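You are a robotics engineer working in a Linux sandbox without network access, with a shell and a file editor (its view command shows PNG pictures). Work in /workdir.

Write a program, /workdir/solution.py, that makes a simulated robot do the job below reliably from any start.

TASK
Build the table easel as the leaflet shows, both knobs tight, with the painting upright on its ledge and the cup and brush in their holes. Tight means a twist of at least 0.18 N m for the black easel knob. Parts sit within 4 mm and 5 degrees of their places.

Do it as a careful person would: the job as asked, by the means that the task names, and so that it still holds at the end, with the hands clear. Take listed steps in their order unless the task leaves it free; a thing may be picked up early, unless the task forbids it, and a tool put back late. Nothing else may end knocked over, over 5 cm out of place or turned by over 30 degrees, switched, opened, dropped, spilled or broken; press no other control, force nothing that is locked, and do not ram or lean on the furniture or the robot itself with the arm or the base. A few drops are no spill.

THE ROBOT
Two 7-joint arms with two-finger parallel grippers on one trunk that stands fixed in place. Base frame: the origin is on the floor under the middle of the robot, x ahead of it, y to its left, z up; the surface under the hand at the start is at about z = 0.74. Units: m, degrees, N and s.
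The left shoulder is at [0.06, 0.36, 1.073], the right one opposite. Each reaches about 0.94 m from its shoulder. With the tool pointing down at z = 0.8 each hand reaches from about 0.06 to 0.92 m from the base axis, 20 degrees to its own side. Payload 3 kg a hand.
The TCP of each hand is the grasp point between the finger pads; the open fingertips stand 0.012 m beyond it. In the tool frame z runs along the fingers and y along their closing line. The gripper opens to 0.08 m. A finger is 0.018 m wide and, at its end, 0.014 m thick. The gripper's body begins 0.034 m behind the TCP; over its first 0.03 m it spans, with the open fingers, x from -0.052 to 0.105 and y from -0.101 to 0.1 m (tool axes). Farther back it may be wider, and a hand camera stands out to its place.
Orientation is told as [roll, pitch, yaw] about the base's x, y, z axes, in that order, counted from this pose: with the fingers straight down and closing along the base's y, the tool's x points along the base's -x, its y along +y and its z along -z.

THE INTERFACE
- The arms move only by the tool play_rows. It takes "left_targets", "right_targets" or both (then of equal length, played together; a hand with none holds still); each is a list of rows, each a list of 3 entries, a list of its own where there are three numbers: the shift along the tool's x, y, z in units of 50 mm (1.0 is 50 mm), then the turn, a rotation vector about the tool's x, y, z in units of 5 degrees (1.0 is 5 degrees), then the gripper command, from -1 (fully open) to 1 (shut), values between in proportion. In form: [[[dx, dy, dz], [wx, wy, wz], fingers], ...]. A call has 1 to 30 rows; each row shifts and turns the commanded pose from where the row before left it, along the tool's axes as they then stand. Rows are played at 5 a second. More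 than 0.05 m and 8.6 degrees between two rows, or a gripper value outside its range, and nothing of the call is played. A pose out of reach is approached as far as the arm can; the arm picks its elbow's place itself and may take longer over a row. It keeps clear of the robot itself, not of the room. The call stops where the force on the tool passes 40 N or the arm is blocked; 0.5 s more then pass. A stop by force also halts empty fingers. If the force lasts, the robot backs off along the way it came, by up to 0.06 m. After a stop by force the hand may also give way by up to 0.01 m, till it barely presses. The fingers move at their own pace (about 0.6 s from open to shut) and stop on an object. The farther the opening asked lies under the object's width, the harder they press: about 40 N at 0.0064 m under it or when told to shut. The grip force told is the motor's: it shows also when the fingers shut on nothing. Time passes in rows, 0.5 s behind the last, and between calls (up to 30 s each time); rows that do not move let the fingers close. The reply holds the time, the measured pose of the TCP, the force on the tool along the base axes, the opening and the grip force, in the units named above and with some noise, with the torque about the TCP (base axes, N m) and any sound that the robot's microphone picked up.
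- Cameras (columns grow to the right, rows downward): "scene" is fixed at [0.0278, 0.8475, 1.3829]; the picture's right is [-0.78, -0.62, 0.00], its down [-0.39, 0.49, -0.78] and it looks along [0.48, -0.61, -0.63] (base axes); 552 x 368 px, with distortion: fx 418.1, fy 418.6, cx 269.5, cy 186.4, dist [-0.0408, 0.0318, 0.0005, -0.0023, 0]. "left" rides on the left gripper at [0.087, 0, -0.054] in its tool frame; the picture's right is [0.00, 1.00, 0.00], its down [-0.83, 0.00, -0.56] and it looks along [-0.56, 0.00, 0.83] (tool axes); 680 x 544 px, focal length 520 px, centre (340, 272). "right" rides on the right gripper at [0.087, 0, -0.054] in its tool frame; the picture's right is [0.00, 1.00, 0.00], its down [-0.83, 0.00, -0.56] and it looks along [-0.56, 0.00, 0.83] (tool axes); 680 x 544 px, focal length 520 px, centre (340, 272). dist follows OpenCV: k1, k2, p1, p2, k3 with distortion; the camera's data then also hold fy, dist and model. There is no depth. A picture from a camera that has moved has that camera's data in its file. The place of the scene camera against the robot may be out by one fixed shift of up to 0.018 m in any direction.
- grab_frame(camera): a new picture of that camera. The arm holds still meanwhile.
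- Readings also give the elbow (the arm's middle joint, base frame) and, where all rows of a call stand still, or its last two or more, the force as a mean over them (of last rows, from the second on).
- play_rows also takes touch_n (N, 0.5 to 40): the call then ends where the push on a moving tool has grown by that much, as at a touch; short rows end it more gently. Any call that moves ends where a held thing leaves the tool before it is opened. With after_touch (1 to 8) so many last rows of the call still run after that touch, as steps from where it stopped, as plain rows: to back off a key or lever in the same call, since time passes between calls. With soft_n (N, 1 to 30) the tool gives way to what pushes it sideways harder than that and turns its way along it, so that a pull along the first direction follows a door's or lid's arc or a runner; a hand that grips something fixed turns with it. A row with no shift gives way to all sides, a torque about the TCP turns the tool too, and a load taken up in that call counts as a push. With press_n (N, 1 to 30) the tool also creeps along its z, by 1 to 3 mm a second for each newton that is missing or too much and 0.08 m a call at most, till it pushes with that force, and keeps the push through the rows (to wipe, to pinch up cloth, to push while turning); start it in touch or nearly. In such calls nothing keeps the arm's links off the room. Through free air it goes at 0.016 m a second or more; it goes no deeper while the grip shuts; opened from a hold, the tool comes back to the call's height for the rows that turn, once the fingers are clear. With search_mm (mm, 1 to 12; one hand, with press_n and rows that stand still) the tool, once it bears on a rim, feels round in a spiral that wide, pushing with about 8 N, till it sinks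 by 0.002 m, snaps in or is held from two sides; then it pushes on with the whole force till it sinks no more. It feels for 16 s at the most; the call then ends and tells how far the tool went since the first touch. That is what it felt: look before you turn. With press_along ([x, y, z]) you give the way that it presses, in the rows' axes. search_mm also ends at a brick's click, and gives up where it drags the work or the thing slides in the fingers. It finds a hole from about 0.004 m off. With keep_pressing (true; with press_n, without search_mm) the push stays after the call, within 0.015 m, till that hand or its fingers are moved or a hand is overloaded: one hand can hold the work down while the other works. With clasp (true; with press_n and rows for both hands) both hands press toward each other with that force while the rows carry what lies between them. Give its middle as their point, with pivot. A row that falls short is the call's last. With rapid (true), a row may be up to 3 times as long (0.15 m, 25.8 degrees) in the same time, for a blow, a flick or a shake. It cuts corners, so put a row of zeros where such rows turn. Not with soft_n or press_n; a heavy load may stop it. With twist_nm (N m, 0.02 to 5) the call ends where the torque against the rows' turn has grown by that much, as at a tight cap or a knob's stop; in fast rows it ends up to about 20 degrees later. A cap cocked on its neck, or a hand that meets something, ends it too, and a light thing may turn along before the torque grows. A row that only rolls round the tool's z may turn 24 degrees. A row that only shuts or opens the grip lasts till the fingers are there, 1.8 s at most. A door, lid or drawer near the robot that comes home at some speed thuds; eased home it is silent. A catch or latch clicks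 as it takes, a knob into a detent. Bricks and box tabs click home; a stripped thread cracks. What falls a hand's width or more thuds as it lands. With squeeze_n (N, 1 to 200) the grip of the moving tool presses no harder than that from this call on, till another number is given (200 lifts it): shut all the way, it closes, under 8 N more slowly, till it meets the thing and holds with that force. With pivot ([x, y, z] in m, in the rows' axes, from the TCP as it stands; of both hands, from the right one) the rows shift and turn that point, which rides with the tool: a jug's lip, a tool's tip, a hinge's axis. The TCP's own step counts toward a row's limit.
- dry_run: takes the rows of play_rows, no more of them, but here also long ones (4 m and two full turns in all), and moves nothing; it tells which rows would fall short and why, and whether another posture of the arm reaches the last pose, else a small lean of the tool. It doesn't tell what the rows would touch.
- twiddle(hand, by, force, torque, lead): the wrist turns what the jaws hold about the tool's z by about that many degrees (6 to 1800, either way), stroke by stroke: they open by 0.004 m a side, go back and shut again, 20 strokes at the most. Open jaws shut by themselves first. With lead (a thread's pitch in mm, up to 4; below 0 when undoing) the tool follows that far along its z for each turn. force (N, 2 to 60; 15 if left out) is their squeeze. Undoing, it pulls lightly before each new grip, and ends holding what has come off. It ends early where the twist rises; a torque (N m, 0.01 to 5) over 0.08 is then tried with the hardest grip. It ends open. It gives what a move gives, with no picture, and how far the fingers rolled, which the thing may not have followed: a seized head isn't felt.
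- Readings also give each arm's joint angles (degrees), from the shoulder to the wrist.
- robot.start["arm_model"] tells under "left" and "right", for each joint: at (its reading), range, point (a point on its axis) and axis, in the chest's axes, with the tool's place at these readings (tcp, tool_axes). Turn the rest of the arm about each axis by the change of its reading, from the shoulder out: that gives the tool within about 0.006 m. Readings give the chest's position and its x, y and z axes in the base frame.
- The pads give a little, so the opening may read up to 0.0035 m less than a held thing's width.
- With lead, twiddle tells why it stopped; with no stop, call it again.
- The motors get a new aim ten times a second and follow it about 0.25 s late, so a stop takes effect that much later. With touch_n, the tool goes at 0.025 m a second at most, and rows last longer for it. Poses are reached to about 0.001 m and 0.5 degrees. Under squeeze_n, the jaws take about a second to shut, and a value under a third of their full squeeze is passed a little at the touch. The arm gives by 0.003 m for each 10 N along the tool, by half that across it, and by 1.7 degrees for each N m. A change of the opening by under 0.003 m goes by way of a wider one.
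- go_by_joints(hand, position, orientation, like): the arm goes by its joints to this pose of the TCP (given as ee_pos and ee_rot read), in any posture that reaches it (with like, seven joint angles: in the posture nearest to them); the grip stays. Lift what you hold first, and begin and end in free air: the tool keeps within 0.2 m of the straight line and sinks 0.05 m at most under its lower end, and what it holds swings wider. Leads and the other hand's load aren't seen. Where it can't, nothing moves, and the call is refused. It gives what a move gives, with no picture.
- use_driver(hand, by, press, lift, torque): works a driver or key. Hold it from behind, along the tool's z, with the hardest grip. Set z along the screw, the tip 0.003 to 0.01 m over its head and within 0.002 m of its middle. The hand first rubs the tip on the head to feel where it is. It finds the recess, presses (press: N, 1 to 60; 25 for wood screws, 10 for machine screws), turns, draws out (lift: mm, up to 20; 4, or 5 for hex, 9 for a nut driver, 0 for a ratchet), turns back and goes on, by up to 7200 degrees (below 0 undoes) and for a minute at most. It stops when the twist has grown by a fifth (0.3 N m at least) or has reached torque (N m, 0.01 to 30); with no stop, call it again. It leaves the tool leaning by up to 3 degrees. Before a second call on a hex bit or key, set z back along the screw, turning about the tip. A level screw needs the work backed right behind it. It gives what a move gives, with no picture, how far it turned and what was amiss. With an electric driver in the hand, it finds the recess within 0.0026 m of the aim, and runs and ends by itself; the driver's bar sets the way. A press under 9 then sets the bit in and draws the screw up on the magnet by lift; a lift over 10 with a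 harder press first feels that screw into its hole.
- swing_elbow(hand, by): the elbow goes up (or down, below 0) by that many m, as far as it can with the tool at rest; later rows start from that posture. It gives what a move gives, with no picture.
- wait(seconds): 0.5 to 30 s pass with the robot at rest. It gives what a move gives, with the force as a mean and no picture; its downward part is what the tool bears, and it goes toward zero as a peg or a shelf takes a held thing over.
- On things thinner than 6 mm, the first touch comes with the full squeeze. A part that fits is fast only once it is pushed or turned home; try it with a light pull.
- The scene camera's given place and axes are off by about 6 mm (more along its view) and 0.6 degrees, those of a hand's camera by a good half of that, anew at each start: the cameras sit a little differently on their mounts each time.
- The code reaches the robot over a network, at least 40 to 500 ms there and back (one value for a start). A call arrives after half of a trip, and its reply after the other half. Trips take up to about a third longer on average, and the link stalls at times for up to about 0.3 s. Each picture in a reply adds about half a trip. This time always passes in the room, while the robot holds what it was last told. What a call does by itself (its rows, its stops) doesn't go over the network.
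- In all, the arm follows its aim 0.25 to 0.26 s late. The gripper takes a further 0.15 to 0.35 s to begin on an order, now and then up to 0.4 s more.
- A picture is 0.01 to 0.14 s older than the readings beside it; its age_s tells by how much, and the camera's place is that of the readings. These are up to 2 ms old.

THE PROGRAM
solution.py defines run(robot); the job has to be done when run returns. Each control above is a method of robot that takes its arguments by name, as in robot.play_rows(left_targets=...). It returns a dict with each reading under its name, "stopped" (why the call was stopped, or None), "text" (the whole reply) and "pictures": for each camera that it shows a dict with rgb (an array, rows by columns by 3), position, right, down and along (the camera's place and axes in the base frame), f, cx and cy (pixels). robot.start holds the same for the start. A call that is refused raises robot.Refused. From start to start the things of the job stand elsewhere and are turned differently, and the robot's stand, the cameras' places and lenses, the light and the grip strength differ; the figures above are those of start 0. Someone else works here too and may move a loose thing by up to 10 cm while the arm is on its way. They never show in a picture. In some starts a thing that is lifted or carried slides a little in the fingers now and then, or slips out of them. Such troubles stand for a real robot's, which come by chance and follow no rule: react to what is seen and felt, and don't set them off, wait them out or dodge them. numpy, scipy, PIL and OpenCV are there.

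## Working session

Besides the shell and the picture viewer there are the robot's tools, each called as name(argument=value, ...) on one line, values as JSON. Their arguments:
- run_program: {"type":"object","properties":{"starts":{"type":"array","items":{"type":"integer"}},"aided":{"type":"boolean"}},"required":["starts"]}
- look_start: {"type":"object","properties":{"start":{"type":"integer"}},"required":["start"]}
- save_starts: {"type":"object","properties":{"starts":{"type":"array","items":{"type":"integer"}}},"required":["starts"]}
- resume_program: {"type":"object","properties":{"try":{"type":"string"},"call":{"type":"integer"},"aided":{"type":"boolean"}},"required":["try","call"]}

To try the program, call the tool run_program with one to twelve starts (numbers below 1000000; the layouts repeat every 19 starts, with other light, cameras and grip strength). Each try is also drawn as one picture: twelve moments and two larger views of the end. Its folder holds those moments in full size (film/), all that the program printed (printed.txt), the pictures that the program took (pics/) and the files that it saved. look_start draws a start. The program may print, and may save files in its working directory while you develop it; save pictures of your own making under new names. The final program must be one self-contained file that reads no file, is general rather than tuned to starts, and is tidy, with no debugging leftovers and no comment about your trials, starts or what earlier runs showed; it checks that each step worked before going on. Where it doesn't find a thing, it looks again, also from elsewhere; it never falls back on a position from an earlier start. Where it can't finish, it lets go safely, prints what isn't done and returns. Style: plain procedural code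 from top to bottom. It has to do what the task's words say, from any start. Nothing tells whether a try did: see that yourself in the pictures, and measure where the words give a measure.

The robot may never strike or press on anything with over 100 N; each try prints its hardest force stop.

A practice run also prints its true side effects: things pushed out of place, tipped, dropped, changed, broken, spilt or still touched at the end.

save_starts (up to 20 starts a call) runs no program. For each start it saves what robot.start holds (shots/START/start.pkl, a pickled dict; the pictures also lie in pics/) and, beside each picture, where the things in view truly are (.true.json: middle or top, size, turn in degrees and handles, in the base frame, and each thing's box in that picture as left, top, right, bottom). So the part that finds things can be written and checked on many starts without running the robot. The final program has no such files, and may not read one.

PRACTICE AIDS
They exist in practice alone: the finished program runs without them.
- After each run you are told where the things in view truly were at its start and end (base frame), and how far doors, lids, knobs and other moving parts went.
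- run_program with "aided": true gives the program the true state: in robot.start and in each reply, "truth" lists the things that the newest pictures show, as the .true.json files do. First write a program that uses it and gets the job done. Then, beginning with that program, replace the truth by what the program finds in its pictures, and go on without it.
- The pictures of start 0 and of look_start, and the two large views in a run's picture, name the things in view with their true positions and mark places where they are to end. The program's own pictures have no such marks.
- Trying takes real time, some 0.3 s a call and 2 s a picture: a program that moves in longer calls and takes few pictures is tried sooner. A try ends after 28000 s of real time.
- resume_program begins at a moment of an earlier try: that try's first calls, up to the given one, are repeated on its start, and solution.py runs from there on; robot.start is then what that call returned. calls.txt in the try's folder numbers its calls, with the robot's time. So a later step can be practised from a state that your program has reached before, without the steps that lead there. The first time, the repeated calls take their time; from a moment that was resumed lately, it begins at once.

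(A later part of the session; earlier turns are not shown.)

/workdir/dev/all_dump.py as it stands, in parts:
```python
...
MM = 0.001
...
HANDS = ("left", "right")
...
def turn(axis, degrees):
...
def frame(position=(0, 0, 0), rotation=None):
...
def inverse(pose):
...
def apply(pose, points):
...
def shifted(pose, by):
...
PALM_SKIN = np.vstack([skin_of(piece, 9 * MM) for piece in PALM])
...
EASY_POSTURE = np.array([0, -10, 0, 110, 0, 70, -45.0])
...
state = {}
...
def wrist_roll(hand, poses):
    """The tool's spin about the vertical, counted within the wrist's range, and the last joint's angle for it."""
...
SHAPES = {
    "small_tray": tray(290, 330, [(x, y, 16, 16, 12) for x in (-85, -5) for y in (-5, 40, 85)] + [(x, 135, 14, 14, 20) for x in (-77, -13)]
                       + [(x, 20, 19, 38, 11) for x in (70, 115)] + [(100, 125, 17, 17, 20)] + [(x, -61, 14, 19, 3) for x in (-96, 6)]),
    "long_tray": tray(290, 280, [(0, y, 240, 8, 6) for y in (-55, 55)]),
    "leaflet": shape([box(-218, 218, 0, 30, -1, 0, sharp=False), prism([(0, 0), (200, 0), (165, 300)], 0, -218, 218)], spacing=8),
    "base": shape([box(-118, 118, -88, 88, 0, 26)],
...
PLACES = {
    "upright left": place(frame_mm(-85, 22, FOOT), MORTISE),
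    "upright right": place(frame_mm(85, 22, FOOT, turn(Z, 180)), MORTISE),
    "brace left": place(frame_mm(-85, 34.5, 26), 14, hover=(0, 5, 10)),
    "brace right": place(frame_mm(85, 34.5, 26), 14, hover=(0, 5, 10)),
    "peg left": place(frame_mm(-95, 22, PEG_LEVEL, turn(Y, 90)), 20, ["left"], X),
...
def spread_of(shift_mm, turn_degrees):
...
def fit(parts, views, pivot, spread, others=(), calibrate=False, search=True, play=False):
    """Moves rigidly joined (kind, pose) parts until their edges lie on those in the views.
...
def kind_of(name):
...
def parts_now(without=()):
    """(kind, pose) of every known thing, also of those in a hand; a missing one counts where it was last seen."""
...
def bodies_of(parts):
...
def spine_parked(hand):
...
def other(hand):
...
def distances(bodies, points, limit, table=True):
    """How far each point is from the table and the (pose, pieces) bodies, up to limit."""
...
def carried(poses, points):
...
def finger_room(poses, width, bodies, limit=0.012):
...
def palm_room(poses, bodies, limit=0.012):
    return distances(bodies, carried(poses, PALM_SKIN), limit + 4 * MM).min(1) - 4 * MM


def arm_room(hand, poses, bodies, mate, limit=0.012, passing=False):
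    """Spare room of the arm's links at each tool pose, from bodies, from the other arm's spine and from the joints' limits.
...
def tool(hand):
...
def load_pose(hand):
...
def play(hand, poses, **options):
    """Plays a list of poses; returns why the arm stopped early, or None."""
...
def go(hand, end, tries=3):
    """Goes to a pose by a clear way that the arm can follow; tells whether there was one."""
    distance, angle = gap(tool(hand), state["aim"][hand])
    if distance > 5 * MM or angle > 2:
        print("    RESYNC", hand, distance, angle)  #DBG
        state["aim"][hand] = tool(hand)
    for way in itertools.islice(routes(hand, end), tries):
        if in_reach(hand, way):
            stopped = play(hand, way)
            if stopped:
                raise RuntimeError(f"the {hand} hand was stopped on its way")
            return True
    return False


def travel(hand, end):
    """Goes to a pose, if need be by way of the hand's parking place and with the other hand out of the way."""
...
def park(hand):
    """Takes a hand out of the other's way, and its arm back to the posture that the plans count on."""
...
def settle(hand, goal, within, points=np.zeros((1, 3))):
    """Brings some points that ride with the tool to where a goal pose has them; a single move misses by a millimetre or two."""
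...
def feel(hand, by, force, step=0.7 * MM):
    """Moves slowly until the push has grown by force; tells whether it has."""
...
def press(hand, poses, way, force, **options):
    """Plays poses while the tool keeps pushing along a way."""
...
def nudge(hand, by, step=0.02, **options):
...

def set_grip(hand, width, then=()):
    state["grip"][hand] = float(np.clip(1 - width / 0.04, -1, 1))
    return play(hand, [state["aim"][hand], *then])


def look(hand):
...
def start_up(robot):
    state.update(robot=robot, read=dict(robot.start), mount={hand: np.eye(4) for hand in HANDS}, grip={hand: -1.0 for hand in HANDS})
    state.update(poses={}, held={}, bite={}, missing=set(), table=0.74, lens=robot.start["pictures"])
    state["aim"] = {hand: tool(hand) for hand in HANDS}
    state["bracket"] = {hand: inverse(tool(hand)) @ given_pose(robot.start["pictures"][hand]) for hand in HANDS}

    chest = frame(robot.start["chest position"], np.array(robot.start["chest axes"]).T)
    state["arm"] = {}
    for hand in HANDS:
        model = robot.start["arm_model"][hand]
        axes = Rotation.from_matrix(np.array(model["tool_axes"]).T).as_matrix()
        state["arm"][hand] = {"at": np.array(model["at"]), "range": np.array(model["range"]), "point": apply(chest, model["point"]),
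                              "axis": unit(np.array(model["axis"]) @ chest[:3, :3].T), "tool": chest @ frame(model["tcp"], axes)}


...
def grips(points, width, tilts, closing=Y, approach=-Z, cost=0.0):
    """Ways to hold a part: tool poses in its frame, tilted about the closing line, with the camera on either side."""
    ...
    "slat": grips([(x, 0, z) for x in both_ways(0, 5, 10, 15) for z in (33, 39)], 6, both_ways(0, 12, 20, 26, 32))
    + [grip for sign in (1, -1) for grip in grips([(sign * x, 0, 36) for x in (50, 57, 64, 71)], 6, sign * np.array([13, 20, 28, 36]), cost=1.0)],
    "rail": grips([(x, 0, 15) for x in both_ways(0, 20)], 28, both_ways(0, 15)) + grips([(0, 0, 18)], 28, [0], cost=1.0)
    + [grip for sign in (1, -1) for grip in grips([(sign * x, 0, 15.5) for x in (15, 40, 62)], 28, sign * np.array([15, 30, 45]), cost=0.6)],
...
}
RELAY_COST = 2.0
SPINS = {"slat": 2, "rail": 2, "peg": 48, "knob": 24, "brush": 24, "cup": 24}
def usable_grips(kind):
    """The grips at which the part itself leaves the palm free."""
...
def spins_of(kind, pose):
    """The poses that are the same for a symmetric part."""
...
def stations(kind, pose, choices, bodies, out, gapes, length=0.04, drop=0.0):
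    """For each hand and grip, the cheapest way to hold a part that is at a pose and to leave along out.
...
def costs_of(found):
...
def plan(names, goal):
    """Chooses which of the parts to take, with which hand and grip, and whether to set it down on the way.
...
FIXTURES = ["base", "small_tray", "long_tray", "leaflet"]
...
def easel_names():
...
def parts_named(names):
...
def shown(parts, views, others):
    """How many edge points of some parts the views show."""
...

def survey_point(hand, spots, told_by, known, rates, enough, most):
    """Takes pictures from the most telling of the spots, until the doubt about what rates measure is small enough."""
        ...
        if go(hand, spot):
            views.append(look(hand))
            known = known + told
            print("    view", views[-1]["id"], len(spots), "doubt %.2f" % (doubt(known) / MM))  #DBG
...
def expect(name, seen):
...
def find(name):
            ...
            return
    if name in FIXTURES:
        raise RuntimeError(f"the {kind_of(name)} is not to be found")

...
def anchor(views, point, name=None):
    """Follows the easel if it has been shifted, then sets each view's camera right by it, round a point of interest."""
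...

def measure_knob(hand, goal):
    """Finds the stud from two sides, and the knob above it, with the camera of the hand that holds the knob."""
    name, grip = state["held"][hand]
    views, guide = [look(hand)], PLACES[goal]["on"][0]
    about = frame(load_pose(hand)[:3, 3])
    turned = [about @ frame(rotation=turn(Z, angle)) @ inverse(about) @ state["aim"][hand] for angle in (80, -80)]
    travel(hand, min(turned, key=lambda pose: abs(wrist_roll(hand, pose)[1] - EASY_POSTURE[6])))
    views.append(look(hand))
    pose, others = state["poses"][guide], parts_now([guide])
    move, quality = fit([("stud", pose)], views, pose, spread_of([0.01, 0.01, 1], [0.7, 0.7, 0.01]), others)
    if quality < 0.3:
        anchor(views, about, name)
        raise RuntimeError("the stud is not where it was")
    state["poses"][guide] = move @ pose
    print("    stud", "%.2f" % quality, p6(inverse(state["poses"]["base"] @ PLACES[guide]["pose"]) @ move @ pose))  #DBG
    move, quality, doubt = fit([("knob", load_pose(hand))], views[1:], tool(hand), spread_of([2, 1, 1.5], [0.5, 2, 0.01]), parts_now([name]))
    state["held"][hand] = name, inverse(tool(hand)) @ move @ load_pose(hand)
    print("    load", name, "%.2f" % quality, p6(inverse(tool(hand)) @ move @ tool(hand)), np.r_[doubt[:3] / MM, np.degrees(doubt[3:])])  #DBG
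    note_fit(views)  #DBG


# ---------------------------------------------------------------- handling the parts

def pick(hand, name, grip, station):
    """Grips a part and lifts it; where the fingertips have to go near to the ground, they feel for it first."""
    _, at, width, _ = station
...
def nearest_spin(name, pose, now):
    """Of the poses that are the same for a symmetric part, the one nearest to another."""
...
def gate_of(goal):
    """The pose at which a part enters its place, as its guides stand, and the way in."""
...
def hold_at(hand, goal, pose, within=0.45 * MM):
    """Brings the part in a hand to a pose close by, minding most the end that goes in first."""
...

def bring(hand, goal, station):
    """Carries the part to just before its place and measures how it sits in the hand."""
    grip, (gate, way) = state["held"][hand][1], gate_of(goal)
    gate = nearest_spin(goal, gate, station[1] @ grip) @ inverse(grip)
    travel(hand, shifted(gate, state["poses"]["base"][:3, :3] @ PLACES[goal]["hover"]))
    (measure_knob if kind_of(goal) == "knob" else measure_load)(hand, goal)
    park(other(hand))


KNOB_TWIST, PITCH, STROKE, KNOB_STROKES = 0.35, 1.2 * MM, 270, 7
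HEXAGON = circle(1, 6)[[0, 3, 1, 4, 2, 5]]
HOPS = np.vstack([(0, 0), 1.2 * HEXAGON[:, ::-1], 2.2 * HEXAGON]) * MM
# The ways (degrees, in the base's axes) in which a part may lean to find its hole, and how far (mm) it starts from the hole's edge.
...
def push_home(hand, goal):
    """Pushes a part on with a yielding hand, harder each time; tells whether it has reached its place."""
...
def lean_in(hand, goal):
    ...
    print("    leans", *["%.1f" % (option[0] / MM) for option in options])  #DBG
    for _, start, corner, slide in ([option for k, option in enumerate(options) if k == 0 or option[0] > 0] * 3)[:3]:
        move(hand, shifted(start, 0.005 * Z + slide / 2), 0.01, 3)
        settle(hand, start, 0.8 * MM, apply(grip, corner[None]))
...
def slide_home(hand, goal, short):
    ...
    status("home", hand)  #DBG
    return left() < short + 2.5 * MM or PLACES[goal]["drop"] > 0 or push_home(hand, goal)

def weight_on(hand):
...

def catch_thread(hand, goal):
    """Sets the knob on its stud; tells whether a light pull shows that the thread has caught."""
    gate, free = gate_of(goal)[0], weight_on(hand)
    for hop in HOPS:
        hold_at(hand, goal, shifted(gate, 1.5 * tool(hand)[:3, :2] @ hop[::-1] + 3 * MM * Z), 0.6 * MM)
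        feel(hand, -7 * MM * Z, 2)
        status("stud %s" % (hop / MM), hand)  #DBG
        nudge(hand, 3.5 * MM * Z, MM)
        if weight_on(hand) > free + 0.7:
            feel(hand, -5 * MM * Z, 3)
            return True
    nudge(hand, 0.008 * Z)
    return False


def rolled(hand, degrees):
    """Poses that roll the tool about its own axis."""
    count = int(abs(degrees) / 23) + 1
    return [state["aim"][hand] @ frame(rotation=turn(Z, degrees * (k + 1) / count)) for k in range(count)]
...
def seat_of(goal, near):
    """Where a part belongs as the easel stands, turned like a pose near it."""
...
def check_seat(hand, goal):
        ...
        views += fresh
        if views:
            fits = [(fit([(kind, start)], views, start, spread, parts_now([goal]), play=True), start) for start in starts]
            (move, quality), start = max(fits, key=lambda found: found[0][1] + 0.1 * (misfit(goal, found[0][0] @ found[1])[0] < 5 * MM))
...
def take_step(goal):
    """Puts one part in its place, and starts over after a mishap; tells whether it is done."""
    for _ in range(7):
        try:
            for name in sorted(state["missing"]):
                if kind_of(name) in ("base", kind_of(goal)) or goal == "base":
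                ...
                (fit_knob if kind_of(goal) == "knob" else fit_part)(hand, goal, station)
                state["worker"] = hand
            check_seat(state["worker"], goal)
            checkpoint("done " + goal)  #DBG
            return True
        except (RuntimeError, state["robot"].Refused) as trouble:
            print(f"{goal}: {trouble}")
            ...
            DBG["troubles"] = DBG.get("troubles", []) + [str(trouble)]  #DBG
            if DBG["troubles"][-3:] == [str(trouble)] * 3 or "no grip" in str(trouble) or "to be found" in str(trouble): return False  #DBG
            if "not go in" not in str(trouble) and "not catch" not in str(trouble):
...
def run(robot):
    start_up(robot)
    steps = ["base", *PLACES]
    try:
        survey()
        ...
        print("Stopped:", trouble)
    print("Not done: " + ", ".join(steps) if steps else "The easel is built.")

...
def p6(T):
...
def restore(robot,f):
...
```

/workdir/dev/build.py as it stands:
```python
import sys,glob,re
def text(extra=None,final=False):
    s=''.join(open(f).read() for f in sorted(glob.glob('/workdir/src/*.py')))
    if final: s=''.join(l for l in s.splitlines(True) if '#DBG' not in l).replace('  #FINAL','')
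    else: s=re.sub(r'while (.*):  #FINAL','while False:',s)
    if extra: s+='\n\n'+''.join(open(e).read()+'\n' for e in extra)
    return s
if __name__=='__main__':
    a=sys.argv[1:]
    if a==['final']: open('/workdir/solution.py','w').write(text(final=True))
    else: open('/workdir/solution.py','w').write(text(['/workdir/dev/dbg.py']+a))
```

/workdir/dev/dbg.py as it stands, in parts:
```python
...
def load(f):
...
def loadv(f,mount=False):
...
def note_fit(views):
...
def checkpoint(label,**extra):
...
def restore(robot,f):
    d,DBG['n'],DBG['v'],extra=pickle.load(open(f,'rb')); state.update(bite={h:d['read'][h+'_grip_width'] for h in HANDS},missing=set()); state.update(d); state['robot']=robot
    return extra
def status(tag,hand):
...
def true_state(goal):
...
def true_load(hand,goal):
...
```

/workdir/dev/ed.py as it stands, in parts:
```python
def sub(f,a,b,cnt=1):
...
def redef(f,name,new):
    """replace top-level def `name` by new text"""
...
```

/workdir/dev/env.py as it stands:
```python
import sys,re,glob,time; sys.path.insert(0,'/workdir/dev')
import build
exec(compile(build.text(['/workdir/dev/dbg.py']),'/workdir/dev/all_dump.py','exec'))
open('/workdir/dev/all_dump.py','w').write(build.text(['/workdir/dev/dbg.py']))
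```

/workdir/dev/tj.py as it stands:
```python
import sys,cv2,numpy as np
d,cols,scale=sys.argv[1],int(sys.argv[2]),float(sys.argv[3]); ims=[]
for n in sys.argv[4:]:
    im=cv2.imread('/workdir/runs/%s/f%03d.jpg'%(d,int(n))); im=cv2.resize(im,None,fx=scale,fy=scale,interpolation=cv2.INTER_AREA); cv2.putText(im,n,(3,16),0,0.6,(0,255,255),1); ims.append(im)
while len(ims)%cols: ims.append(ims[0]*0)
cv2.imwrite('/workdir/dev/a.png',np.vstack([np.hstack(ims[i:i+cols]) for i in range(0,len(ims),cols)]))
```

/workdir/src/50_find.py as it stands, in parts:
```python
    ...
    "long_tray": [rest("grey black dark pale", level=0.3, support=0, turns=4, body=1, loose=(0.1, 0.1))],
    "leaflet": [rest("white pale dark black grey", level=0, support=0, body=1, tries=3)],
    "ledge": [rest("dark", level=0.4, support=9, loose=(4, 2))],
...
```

View /workdir/dev/a.png

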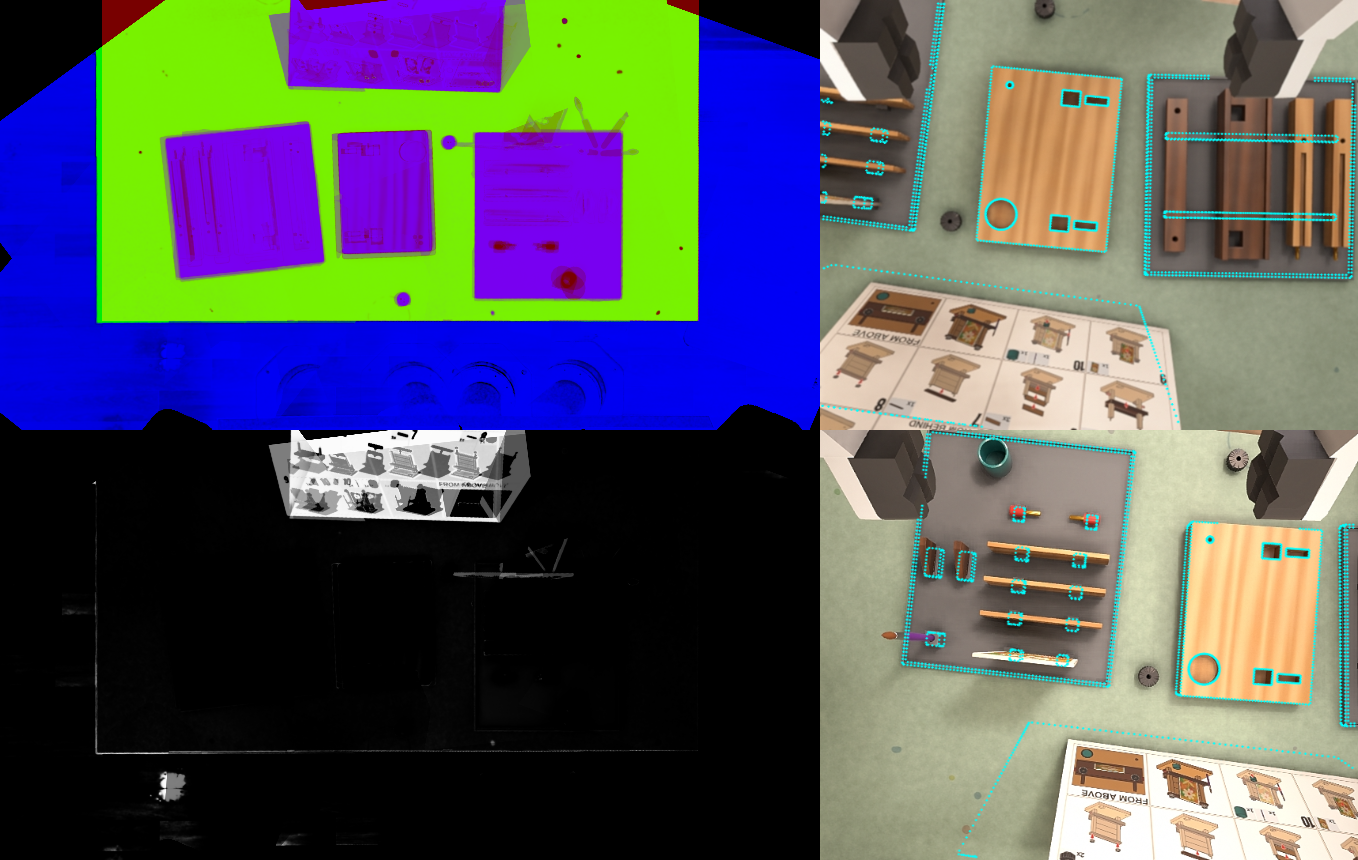

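```bash
cd /workdir/dev; export OMP_NUM_THREADS=1 OPENBLAS_NUM_THREADS=1; sed -i 's/level=0, support=0, body=1, tries=3)/level=0, support=0, body=1, tries=10)/' ../src/50_find.py; python3 t_x.py | sort -k3,3 -r | head -4; cat > t_x.py <<'E'
from env import *
restore(None,'/workdir/runs/044_start25/c0758.pkl')
print({n:p6(p)[[0,1,2,5]].round(0).tolist() for n,p in state['poses'].items() if kind_of(n) in('slat','base','painting','small_tray','leaflet','brush')})
goal='slat high'; ch=usable_grips('slat'); t=time.time()
r=plan(['slat 3'],goal); print(r[0],time.time()-t)
e=costs_of(DBG['ends']); s=costs_of(DBG['starts']['slat 3'])
print('ends',np.isfinite(e).sum(1),e.min(1),'starts',np.isfinite(s).sum(1),s.min(1))
pose=state['poses']['slat 3']; bodies=bodies_of(parts_now(['slat 3']))
for g in ch[::9]:
    P=spins_of('slat',pose)@g['tool']
    print(p6(g['tool'])[[0,2,4,5]],palm_room(P,bodies)*1000,finger_room(P,0.018,bodies)*1000,[(arm_room(h,P,bodies,spine_parked(other(h)))*1000).round(1) for h in HANDS])
E
python3 t_x.py; python3 tj.py 044_start25 2 0.6 98 99
```

```text
    leaflet 0.48 0.77 [840.95 157.14 741.19   0.04  -0.18 -91.91]
    leaflet 0.42 0.53 [842.07 189.07 740.91   0.1   -0.22 -91.92]
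    leaflet 0.42 0.52 [839.45 109.17 741.03  -0.02   0.01 -91.84]
    leaflet 0.42 0.27 [869.92 112.49 740.58   0.15  -0.44  91.05]
{'base': [496.0, 133.0, 740.0, -87.0], 'small_tray': [485.0, -159.0, 740.0, -90.0], 'leaflet': [684.0, 113.0, 746.0, -91.0], 'slat 3': [570.0, -112.0, 746.0, 90.0], 'painting': [620.0, -113.0, 746.0, -90.0], 'brush': [610.0, -258.0, 746.0, -0.0], 'slat low': [518.0, 135.0, 822.0, 93.0], 'slat middle': [518.0, 135.0, 861.0, 94.0]}
inf 2.6433403491973877
ends [266 252] [0. 0.] starts [0 0] [inf inf]
[-15.  33.  32. 180.] [-5.94 -4.68] [12. 12.] [array([-14.7, -38. ]), array([ -5.3, -17.2])]
[-15.  33.   0.   0.] [-5.87 -5.89] [12.   11.47] [array([ 12., -12.]), array([-2.8, 11.4])]
[-15.  39.  32. 180.] [-5.94 -4.68] [12. 12.] [array([-14.7, -35.3]), array([  0.7, -16.1])]
[-15.  39.   0.   0.] [-5.87 -5.88] [12. 12.] [array([ 12., -12.]), array([-2.8, 11.7])]
[-10.  33.  32. 180.] [-5.94 -4.69] [12. 12.] [array([-14.9, -34.1]), array([ -5.3, -16.2])]
[-10.  33.   0.   0.] [-5.87 -5.89] [12. 12.] [array([ 11.9, -12.1]), array([-3.1, 11.3])]
[-10.  39.  32. 180.] [-5.93 -4.68] [12. 12.] [array([-14.9, -31.6]), array([  0.7, -16.1])]
[-10.  39.   0.   0.] [-5.86 -5.89] [12. 12.] [array([ 12. , -12.1]), array([-3.1, 11.6])]
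[ -5.  33.  32. 180.] [-5.94 -5.85] [12. 12.] [array([-15.1, -30. ]), array([ -5.3, -16.2])]
[-5. 33.  0.  0.] [-5.86 -5.9 ] [12. 12.] [array([ 11.6, -12.2]), array([-3.4, 11.2])]
[ -5.  39.  32. 180.] [-5.94 -5.84] [12. 12.] [array([-15.1, -27.9]), array([  0.7, -16. ])]
[-5. 39.  0.  0.] [-5.86 -5.89] [12. 12.] [array([ 12. , -12.2]), array([-3.3, 11.5])]
[  0.  33.  32. 180.] [-5.94 -5.85] [12. 12.] [array([-15.3, -25.8]), array([ -5.3, -16.1])]
[ 0. 33.  0.  0.] [-5.86 -5.9 ] [12. 12.] [array([  8.4, -12.4]), array([-3.7, 11. ])]
[  0.  39.  32. 180.] [-5.93 -5.85] [12. 12.] [array([-15.2, -24. ]), array([  0.7, -16. ])]
[ 0. 39.  0.  0.] [-5.85 -5.9 ] [12. 12.] [array([  8.4, -12.3]), array([-3.6, 11.3])]
[  5.  33.  32. 180.] [-5.93 -5.86] [12. 12.] [array([-15.4, -21.5]), array([ -5.3, -16.1])]
[ 5. 33.  0.  0.] [-5.85 -5.91] [12. 12.] [array([  5.2, -12.5]), array([-3.9, 10.9])]
[  5.  39.  32. 180.] [-5.93 -5.85] [12. 12.] [array([-15.4, -20. ]), array([  0.7, -16. ])]
[ 5. 39.  0.  0.] [-5.85 -5.9 ] [12. 12.] [array([  5.2, -12.5]), array([-3.9, 11.2])]
[ 10.  33.  32. 180.] [-5.93 -5.86] [12. 12.] [array([-15.5, -17.2]), array([ -5.3, -16. ])]
[10. 33.  0.  0.] [-5.85 -5.91] [12. 12.] [array([  2. , -12.6]), array([-4.2, 10.8])]
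[ 10.  39.  32. 180.] [-5.93 -5.86] [12. 12.] [array([-15.5, -15.9]), array([  0.7, -15.9])]
[10. 39.  0.  0.] [-5.84 -5.91] [12. 12.] [array([  2. , -12.6]), array([-4.1, 11.1])]
[ 15.  33.  32. 180.] [-5.93 -5.87] [12. 12.] [array([-15.6, -12.9]), array([ -2.5, -16. ])]
[15. 33.  0.  0.] [-5.84 -5.92] [11.47 12.  ] [array([ -1.2, -12.7]), array([-4.4, 10.7])]
[ 15.  39.  32. 180.] [-5.92 -5.86] [12. 12.] [array([-15.6, -11.7]), array([  0.7, -15.9])]
[15. 39.  0.  0.] [-5.84 -5.91] [12. 12.] [array([ -1.1, -12.7]), array([-4.4, 11. ])]
[ 50.  36. -13. 180.] [-5.84 -5.91] [12. 12.] [array([-34.4,  12. ]), array([11.6,  7.4])]
[57. 36. 13.  0.] [-4.67 -5.93] [12. 12.] [array([-35.6,  -5. ]), array([-12.4,   7.4])]
[ 64.  36. -20. 180.] [-1.82  0.03] [12. 12.] [array([-52.2,   2.3]), array([-14.2,   7.9])]
[71. 36. 20.  0.] [-5.4  -0.65] [12. 12.] [array([-52. ,  -5.7]), array([-15.7,   8. ])]
[-50.  36.  28. 180.] [-5.92 -9.38] [ 9.99 11.43] [array([-47. , -58.2]), array([  5. , -20.2])]
[-57.  36. -28.   0.] [-4.64 -9.75] [12. 12.] [array([-47. , -61.2]), array([  5.1, -22.4])]
[-64.  36.  36. 180.] [ -6.14 -10.75] [12. 12.] [array([-47., -47.]), array([ -8.6, -40.9])]
[-71.  36. -36.   0.] [ -7.3  -10.54] [12. 12.] [array([-47. , -43.4]), array([ -3.6, -41.1])]
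```

View /workdir/dev/a.png

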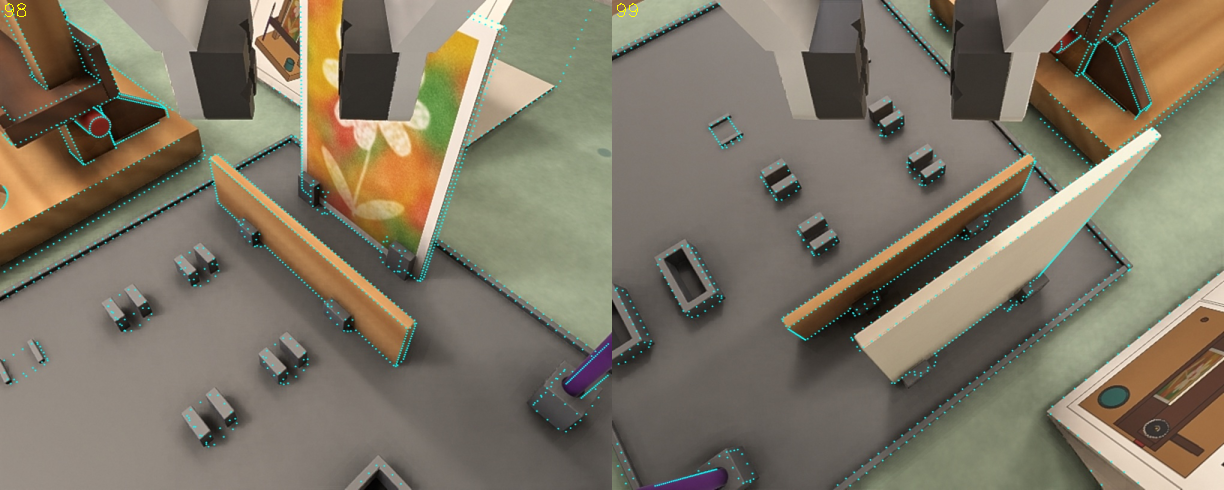

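```bash
cd /workdir/dev; export OMP_NUM_THREADS=1 OPENBLAS_NUM_THREADS=1; cat > t_x.py <<'E'
from env import *
restore(None,'/workdir/runs/044_start25/c0758.pkl')
pose=state['poses']['slat 3']; bodies=bodies_of(parts_now(['slat 3']))
print(p6(inverse(pose)@state['poses']['brush']),p6(inverse(pose)@state['poses']['painting']),p6(inverse(pose)@state['poses']['base']))
for z in (36,41):
 for x in (57,62,67,72,77,80):
  row=[]
  for tilt in (0,4,8,12,16,20,24):
    r=[]
    for g in grips([(-x,0,z)],6,[-tilt]):
        P=np.array([shifted(pose@g['tool'],h*Z) for h in (0,0.02,0.05)])
        r.append('%4.1f'%(palm_room(P,bodies).min()*1000))
    row.append('/'.join(r))
  print(z,x,'  '.join(row))
E
python3 t_x.py; for r in 22 24 29 30 31 34; do grep "plan.*slat" ../runs/044_start$r/dev.txt | tail -2 | sed 's/  */ /g' | tr '\n' ';'; echo; done
```

```text
[-146.03  -39.74    0.38    0.02   -0.01  -90.14] [ -1.07 -49.98   0.28  -0.04   0.02 179.94] [ 245.39   73.73   -6.46    0.09   -0.03 -176.98]
36 57 -5.9/-5.9  -5.9/-5.9  -5.9/-5.9  -5.9/-5.9  -5.9/-5.9  -5.9/-5.9  -3.7/-3.7
36 62 -5.9/-5.9  -5.9/-5.9  -5.9/-5.9  -5.9/-5.9  -5.4/-5.4  -2.1/-2.1  -1.0/-0.3
36 67 -5.9/-5.9  -5.9/-5.9  -5.9/-5.9  -5.0/-4.8  -0.4/-0.4   1.1/ 0.6  -4.6/-2.9
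36 72 -5.9/-5.9  -5.9/-5.9  -5.0/-4.8   0.0/-0.4   2.8/ 2.8  -1.6/-0.2  -7.3/-7.3
36 77 -5.9/-5.9  -4.9/-4.8  -0.0/-0.9   5.0/ 4.6   0.6/ 0.2  -3.7/-3.6  -7.3/-7.3
36 80 -5.9/-4.8  -2.2/-3.3   3.0/ 2.1   3.2/ 3.2   0.5/-0.4  -5.2/-6.1  -7.1/-7.1
41 57 -5.9/-5.9  -5.9/-5.9  -5.9/-5.9  -5.9/-5.9  -5.9/-5.9  -5.9/-5.9  -3.7/-3.7
41 62 -5.9/-5.9  -5.9/-5.9  -5.9/-5.9  -5.9/-5.9  -5.4/-5.4  -2.1/-2.1   0.2/-0.2
41 67 -5.9/-5.9  -5.9/-5.9  -5.9/-5.9  -5.0/-4.8  -0.4/-0.4   1.1/ 0.6  -3.8/-2.9
41 72 -5.9/-5.9  -5.9/-5.9  -5.0/-4.8   0.0/-0.4   3.4/ 3.4   0.5/-0.2  -4.5/-4.5
41 77 -5.9/-5.9  -4.9/-4.8  -0.0/-0.9   5.0/ 4.6   1.7/ 1.7  -2.3/-3.6  -7.3/-7.3
41 80 -5.9/-4.8  -2.2/-3.3   3.0/ 2.1   5.1/ 5.1   0.7/-0.4  -5.1/-6.1  -7.1/-7.1
 plan 0.3 slat 3 left [-15. 0. 39. 180. -20. 180.] drop 0; plan 5.9 slat 1 left [ 64. 0. 36. 180. -20. 180.] drop 12;
 plan 4.3 slat 3 right [ 71. 0. 36. 180. -20. 180.] relay drop 0; plan 0.0 slat 3 right [-15. 0. 33. 180. 0. 180.] drop 0;
 plan 4.6 slat 2 right [ 71. 0. 36. 180. -20. 180.] relay drop 0; plan 0.0 slat 2 left [-15. 0. 33. 180. 0. 0.] drop 0;
 plan 0.3 slat 3 right [-15. 0. 39. 180. -20. 180.] drop 0; plan 5.4 slat 2 right [ 64. 0. 36. 180. 20. 0.] drop 12;
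 plan 0.3 slat 2 left [-15. 0. 39. 180. -20. 180.] drop 0; plan 5.8 slat 3 left [ 64. 0. 36. 180. -20. 180.] drop 12;
 plan 4.4 slat 2 right [ 71. 0. 36. 180. -20. 180.] relay drop 0; plan 0.0 slat 2 right [-10. 0. 33. 180. 0. 0.] drop 0;
```

```bash
cd /workdir/dev; export OMP_NUM_THREADS=1 OPENBLAS_NUM_THREADS=1; cat > e5.py <<'E'
from ed import *
# margins
sub('35','''    return distances(bodies, carried(poses, PALM_SKIN), limit + 4 * MM).min(1) - 4 * MM''','''    return distances(bodies, carried(poses, PALM_SKIN), limit + state["margin"]).min(1) - state["margin"]''')
sub('40','missing=set(), table=0.74,','missing=set(), margin=4 * MM, table=0.74,')
sub('dbg.py','missing=set()); state.update(d)','missing=set(),margin=4*MM); state.update(d)')
sub('40','''            stopped = play(hand, way)
            if stopped:
''','''            if play(hand, way) or np.linalg.norm(state["read"][hand + "_wrist_force"]) > 12:
''')
sub('40','''def set_grip(''','''def spun(hand, degrees):
    """The hand's aim, turned about the vertical through its load."""
    about = frame(load_pose(hand)[:3, 3])
    return about @ frame(rotation=turn(Z, degrees)) @ inverse(about) @ state["aim"][hand]


def set_grip(''')
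# grips
sub('60','''sign * np.array([13, 20, 28, 36]), cost=1.0)],''','''sign * np.array([13, 20, 28, 36]), cost=1.0)]
    + [grip for sign in (1, -1) for x, tilt in ((68, 18), (72, 16), (75, 13.5), (77, 12)) for grip in grips([(sign * x, 0, 38)], 6, [sign * tilt], cost=1.3)],''')
sub('60','''RELAY_COST = 2.0''','''# Shut fingers with the edge of their tips on a peg's head.
PEG_PUSHES = [grip for tilt in (16, 22, 30, 38, 46, 55) for grip in grips([(-2, 0, -22) - turn(Y, tilt) @ (-12, 0, 9)], 0, [tilt], approach=-X)]
RELAY_COST = 2.0''')
# seeing
sub('70','''def survey_point(''','''def watchful_look(hand):
    """Takes a picture, and makes sure that the easel, if it is in view, has not been moved."""
    view, easel, rest = look(hand), parts_named(easel_names()), parts_now(easel_names())
    if shown(easel, [view], rest) > 150:
        quality = fit(easel, [view], state["poses"]["base"], spread_of(3, 0.7), rest)[1]
        print("    watch %.2f" % quality, view["id"]) if quality < 0.5 else 0  #DBG
        expect("base", quality > 0.35)
    return view


def survey_point(''')
sub('70','''            views.append(look(hand))
            known = known + told''','''            views.append(watchful_look(hand))
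            known = known + told''')
sub('70','''    if name in FIXTURES:
        raise''','''    if name in FIXTURES and name != "leaflet":
        raise''')
redef('70','measure_knob','''def measure_knob(hand, goal):
    """Finds the stud from two sides, and the knob above it, with the camera of the hand that holds the knob.
    The knob is midway between the fingers, which sets the camera right."""
    name, guide, side = state["held"][hand][0], PLACES[goal]["on"][0], 1 if hand == "left" else -1
    views = [look(hand)]
    travel(hand, min(spun(hand, 80), spun(hand, -80), key=lambda pose: abs(side * (wrist_roll(hand, pose)[1] - EASY_POSTURE[6]) - 50)))
    views.append(look(hand))
    fits = [fit([("knob", load_pose(hand))], views[1:], tool(hand), spread, parts_now([name]))
            for spread in (spread_of([1.5, 1, 1], 0.3), spread_of([5, 1, 4], [0.3, 8, 0.3]))]
    held = inverse(tool(hand)) @ fits[int(fits[1][1] > fits[0][1] + 0.1)][0] @ load_pose(hand)
    print("    load", name, "%.2f %.2f" % (fits[0][1], fits[1][1]), p6(held @ inverse(state["held"][hand][1])))  #DBG
    aside = Y * apply(held, SHAPES["knob"]["middle"])[1]
    state["held"][hand] = name, shifted(held, -aside)
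    for view in views:
        view["given"] = shifted(view["given"], -view["tool"][:3, :3] @ aside)
    pose = state["poses"][guide]
    move, quality = fit([("stud", pose)], views, pose, spread_of([0.01, 0.01, 1], [0.7, 0.7, 0.01]), parts_now([guide]))
    if quality < 0.3:
        anchor(views, load_pose(hand)[:3, 3], name)
        raise RuntimeError("the stud is not where it was")
    state["poses"][guide] = move @ pose
    print("    stud", "%.2f" % quality, p6(inverse(state["poses"]["base"] @ PLACES[guide]["pose"]) @ move @ pose))  #DBG
    true_load(hand, goal)  #DBG
    note_fit(views)  #DBG
''')
redef('80','bring','''def bring(hand, goal, station):
    """Carries the part to just before its place, with a look from above the easel, and measures how it sits in the hand."""
    grip, (gate, way) = state["held"][hand][1], gate_of(goal)
    hover = shifted(nearest_spin(goal, gate, station[1] @ grip), state["poses"]["base"][:3, :3] @ PLACES[goal]["hover"])
    top = max(apply(pose, SHAPES[kind]["corners"])[:, 2].max() for kind, pose in parts_named(easel_names()))
    rise = top + 0.025 - apply(hover, SHAPES[kind_of(goal)]["corners"])[:, 2].min()
    if go(hand, shifted(hover, max(rise, 0.01) * Z) @ inverse(grip)):
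        watchful_look(hand)
    travel(hand, hover @ inverse(grip))
    (measure_knob if kind_of(goal) == "knob" else measure_load)(hand, goal)
    park(other(hand))
''')
sub('80','HOPS = np.vstack([(0, 0), 1.2 * HEXAGON[:, ::-1], 2.2 * HEXAGON]) * MM','HOPS = np.vstack([(0, 0), 1.2 * HEXAGON[:, ::-1], 2.2 * HEXAGON, 4.2 * HEXAGON[:2], 3.3 * HEXAGON[:, ::-1]]) * MM')
sub('80','''    for _, start, corner, slide in ([option for k, option in enumerate(options) if k == 0 or option[0] > 0] * 3)[:3]:
''','''    for wider, (_, start, corner, slide) in zip((1, 1.2, 1.6), [option for k, option in enumerate(options) if k == 0 or option[0] > 0] * 3):
        start, slide = shifted(start, slide - wider * slide), wider * slide
''')
sub('80','''    return left() < short + 2.5 * MM or PLACES[goal]["drop"] > 0 or push_home(hand, goal)''','''    return left() < short + 2.5 * MM and kind_of(goal) != "peg" or PLACES[goal]["drop"] > 0 or push_home(hand, goal)


def press_peg(goal):
    """Pushes a peg home with shut fingertips, since the ledge works it outward when the easel rocks; tells whether it felt home."""
    seat, way = seat_of(goal, state["poses"][goal]), gate_of(goal)[1]
    found = stations("peg", seat, PEG_PUSHES, bodies_of(parts_now([goal])), -way, [0], 0.02)
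    (cost, at, _, _), hand = min(((row, hand) for hand in HANDS for row in found[hand]), key=lambda option: option[0][0])
    print("    press_peg", goal, hand, "%.1f" % cost)  #DBG
    if not np.isfinite(cost):
        return False
    park(other(hand))
    set_grip(hand, 0)
    travel(hand, shifted(at, -0.022 * way))
    settle(hand, shifted(at, -0.022 * way), MM)
    left = lambda: (at - tool(hand))[:3, 3] @ way
    for force in (3, 5):
        felt = feel(hand, way * (left() + 6 * MM), force)
        status("peg left %.1f" % (left() / MM), hand)  #DBG
        if left() < 1.5 * MM:
            break
    home = felt and -5 * MM < left() < 3 * MM
    nudge(hand, -way * (0.015 - left()), 0.005)
    true_state(goal)  #DBG
    if home:
        state["poses"][goal] = seat
    return home''')
redef('80','catch_thread','''def catch_thread(hand, goal):
    """Sets the knob on its stud and turns it a little; tells whether a light pull shows that the thread has caught."""
    gate, free = gate_of(goal)[0], weight_on(hand)
    for hop in HOPS[:13]:
        hold_at(hand, goal, shifted(gate, 1.3 * tool(hand)[:3, :2] @ hop[::-1] + 3 * MM * Z), 0.6 * MM)
        feel(hand, -7 * MM * Z, 2)
        status("stud %s" % (hop / MM), hand)  #DBG
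        press(hand, [spun(hand, -angle) for angle in range(0, 105, 8)], -Z, 3, soft_n=1.5)
        status("turned", hand)  #DBG
        nudge(hand, 3.5 * MM * Z, MM)
        if weight_on(hand) > free + 0.7:
            feel(hand, -5 * MM * Z, 3)
            return True
        nudge(hand, 2 * MM * Z, MM)
        move(hand, spun(hand, 104))
    nudge(hand, 0.008 * Z)
    return False
''')
sub('80','''        if views:
            state["poses"][goal + " astray"]''','''        if views and not (kind == "peg" and press_peg(goal)):
            state["poses"][goal + " astray"]''')
sub('90','''    for _ in range(7):
        try:
''','''    for attempt in range(7):
        state["margin"] = max(1, 4 - attempt) * MM
        try:
''')
sub('90','''                state["worker"] = hand
''','''                state["worker"] = hand
            elif kind_of(goal) == "peg" and press_peg(goal):
                checkpoint("pressed " + goal)  #DBG
                return True
''')
sub('90','''if DBG["troubles"][-3:] == [str(trouble)] * 3 or "no grip" in str(trouble) or "to be found" in str(trouble): return False''','''if DBG["troubles"][-4:] == [str(trouble)] * 4 or DBG["troubles"][-2:] == [str(trouble)] * 2 and "to be found" in str(trouble): return False''')
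sub('90','''    steps = ["base", *PLACES]
''','''    steps = ["base"]
    for goal in PLACES:
        steps += [goal] + ["peg left", "peg right"] * (kind_of(goal) in ("knob", "cup"))
''')
sub('90','", ".join(steps) if steps','", ".join(dict.fromkeys(steps)) if steps')
E
python3 e5.py; cat x_r.py x_a.py x_q.py; cat > t_w.py <<'E'
from env import *
import glob
Q=[];D=[];rng=np.random.default_rng(0); t=time.time()
for run in sorted(glob.glob('/workdir/runs/044_*'))[::2]:
    cs=sorted(glob.glob(run+'/c*.pkl'))
    if not cs: continue
    restore(None,cs[0])
    for f in sorted(glob.glob(run+'/v*.pkl'))[16::2]:
        v=loadv(f,True); state['poses']=dict(v['poses']); state['held']=v['held']; state['read'].update(v['read'])
        for moved in (0,1):
            if moved:
                d=rng.uniform(0.03,0.1)*turn(Z,rng.uniform(0,360))[0]
                for n in easel_names(): state['poses'][n]=shifted(state['poses'][n],d)
            easel,rest=parts_named(easel_names()),parts_now(easel_names()); n=shown(easel,[v],rest)
            if n>150:
                q=fit(easel,[v],state['poses']['base'],spread_of(3,0.7),rest)[1]; (D if moved else Q).append(q)
                if not moved and q<0.55: print(f[-11:],n,'%.2f'%q)
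print(len(Q),np.percentile(Q,[1,5,25,50]),len(D),np.percentile(D,[25,50,75,90,97]),time.time()-t)
E
python3 t_w.py
```

```text
def run(robot):
    restore(robot,RESUME[0])
    steps(list(PLACES)[RESUME[1]:RESUME[2]])
def steps(goals):
    for goal in goals:
        if not take_step(goal): print('GAVE UP',goal); return
quiet()
31/v151.pkl 585 0.52
34/v137.pkl 471 0.52
34/v163.pkl 503 0.54
194 [0.54 0.65 0.76 0.84] 198 [0.18 0.22 0.28 0.36 0.43] 36.78662467002869
```

```bash
cd /workdir && ls && wc -l src/*.py
```

```text
dev
pics
runs
shots
solution.py
src
src_c6
src_c7
start0
   164 src/10_geometry.py
    78 src/15_hand.py
    75 src/20_kit.py
   203 src/30_fit.py
    66 src/32_colour.py
   105 src/35_room.py
   235 src/40_motion.py
   145 src/50_find.py
   310 src/60_plan.py
   241 src/70_see.py
   390 src/80_work.py
   174 src/90_run.py
  2186 total
```

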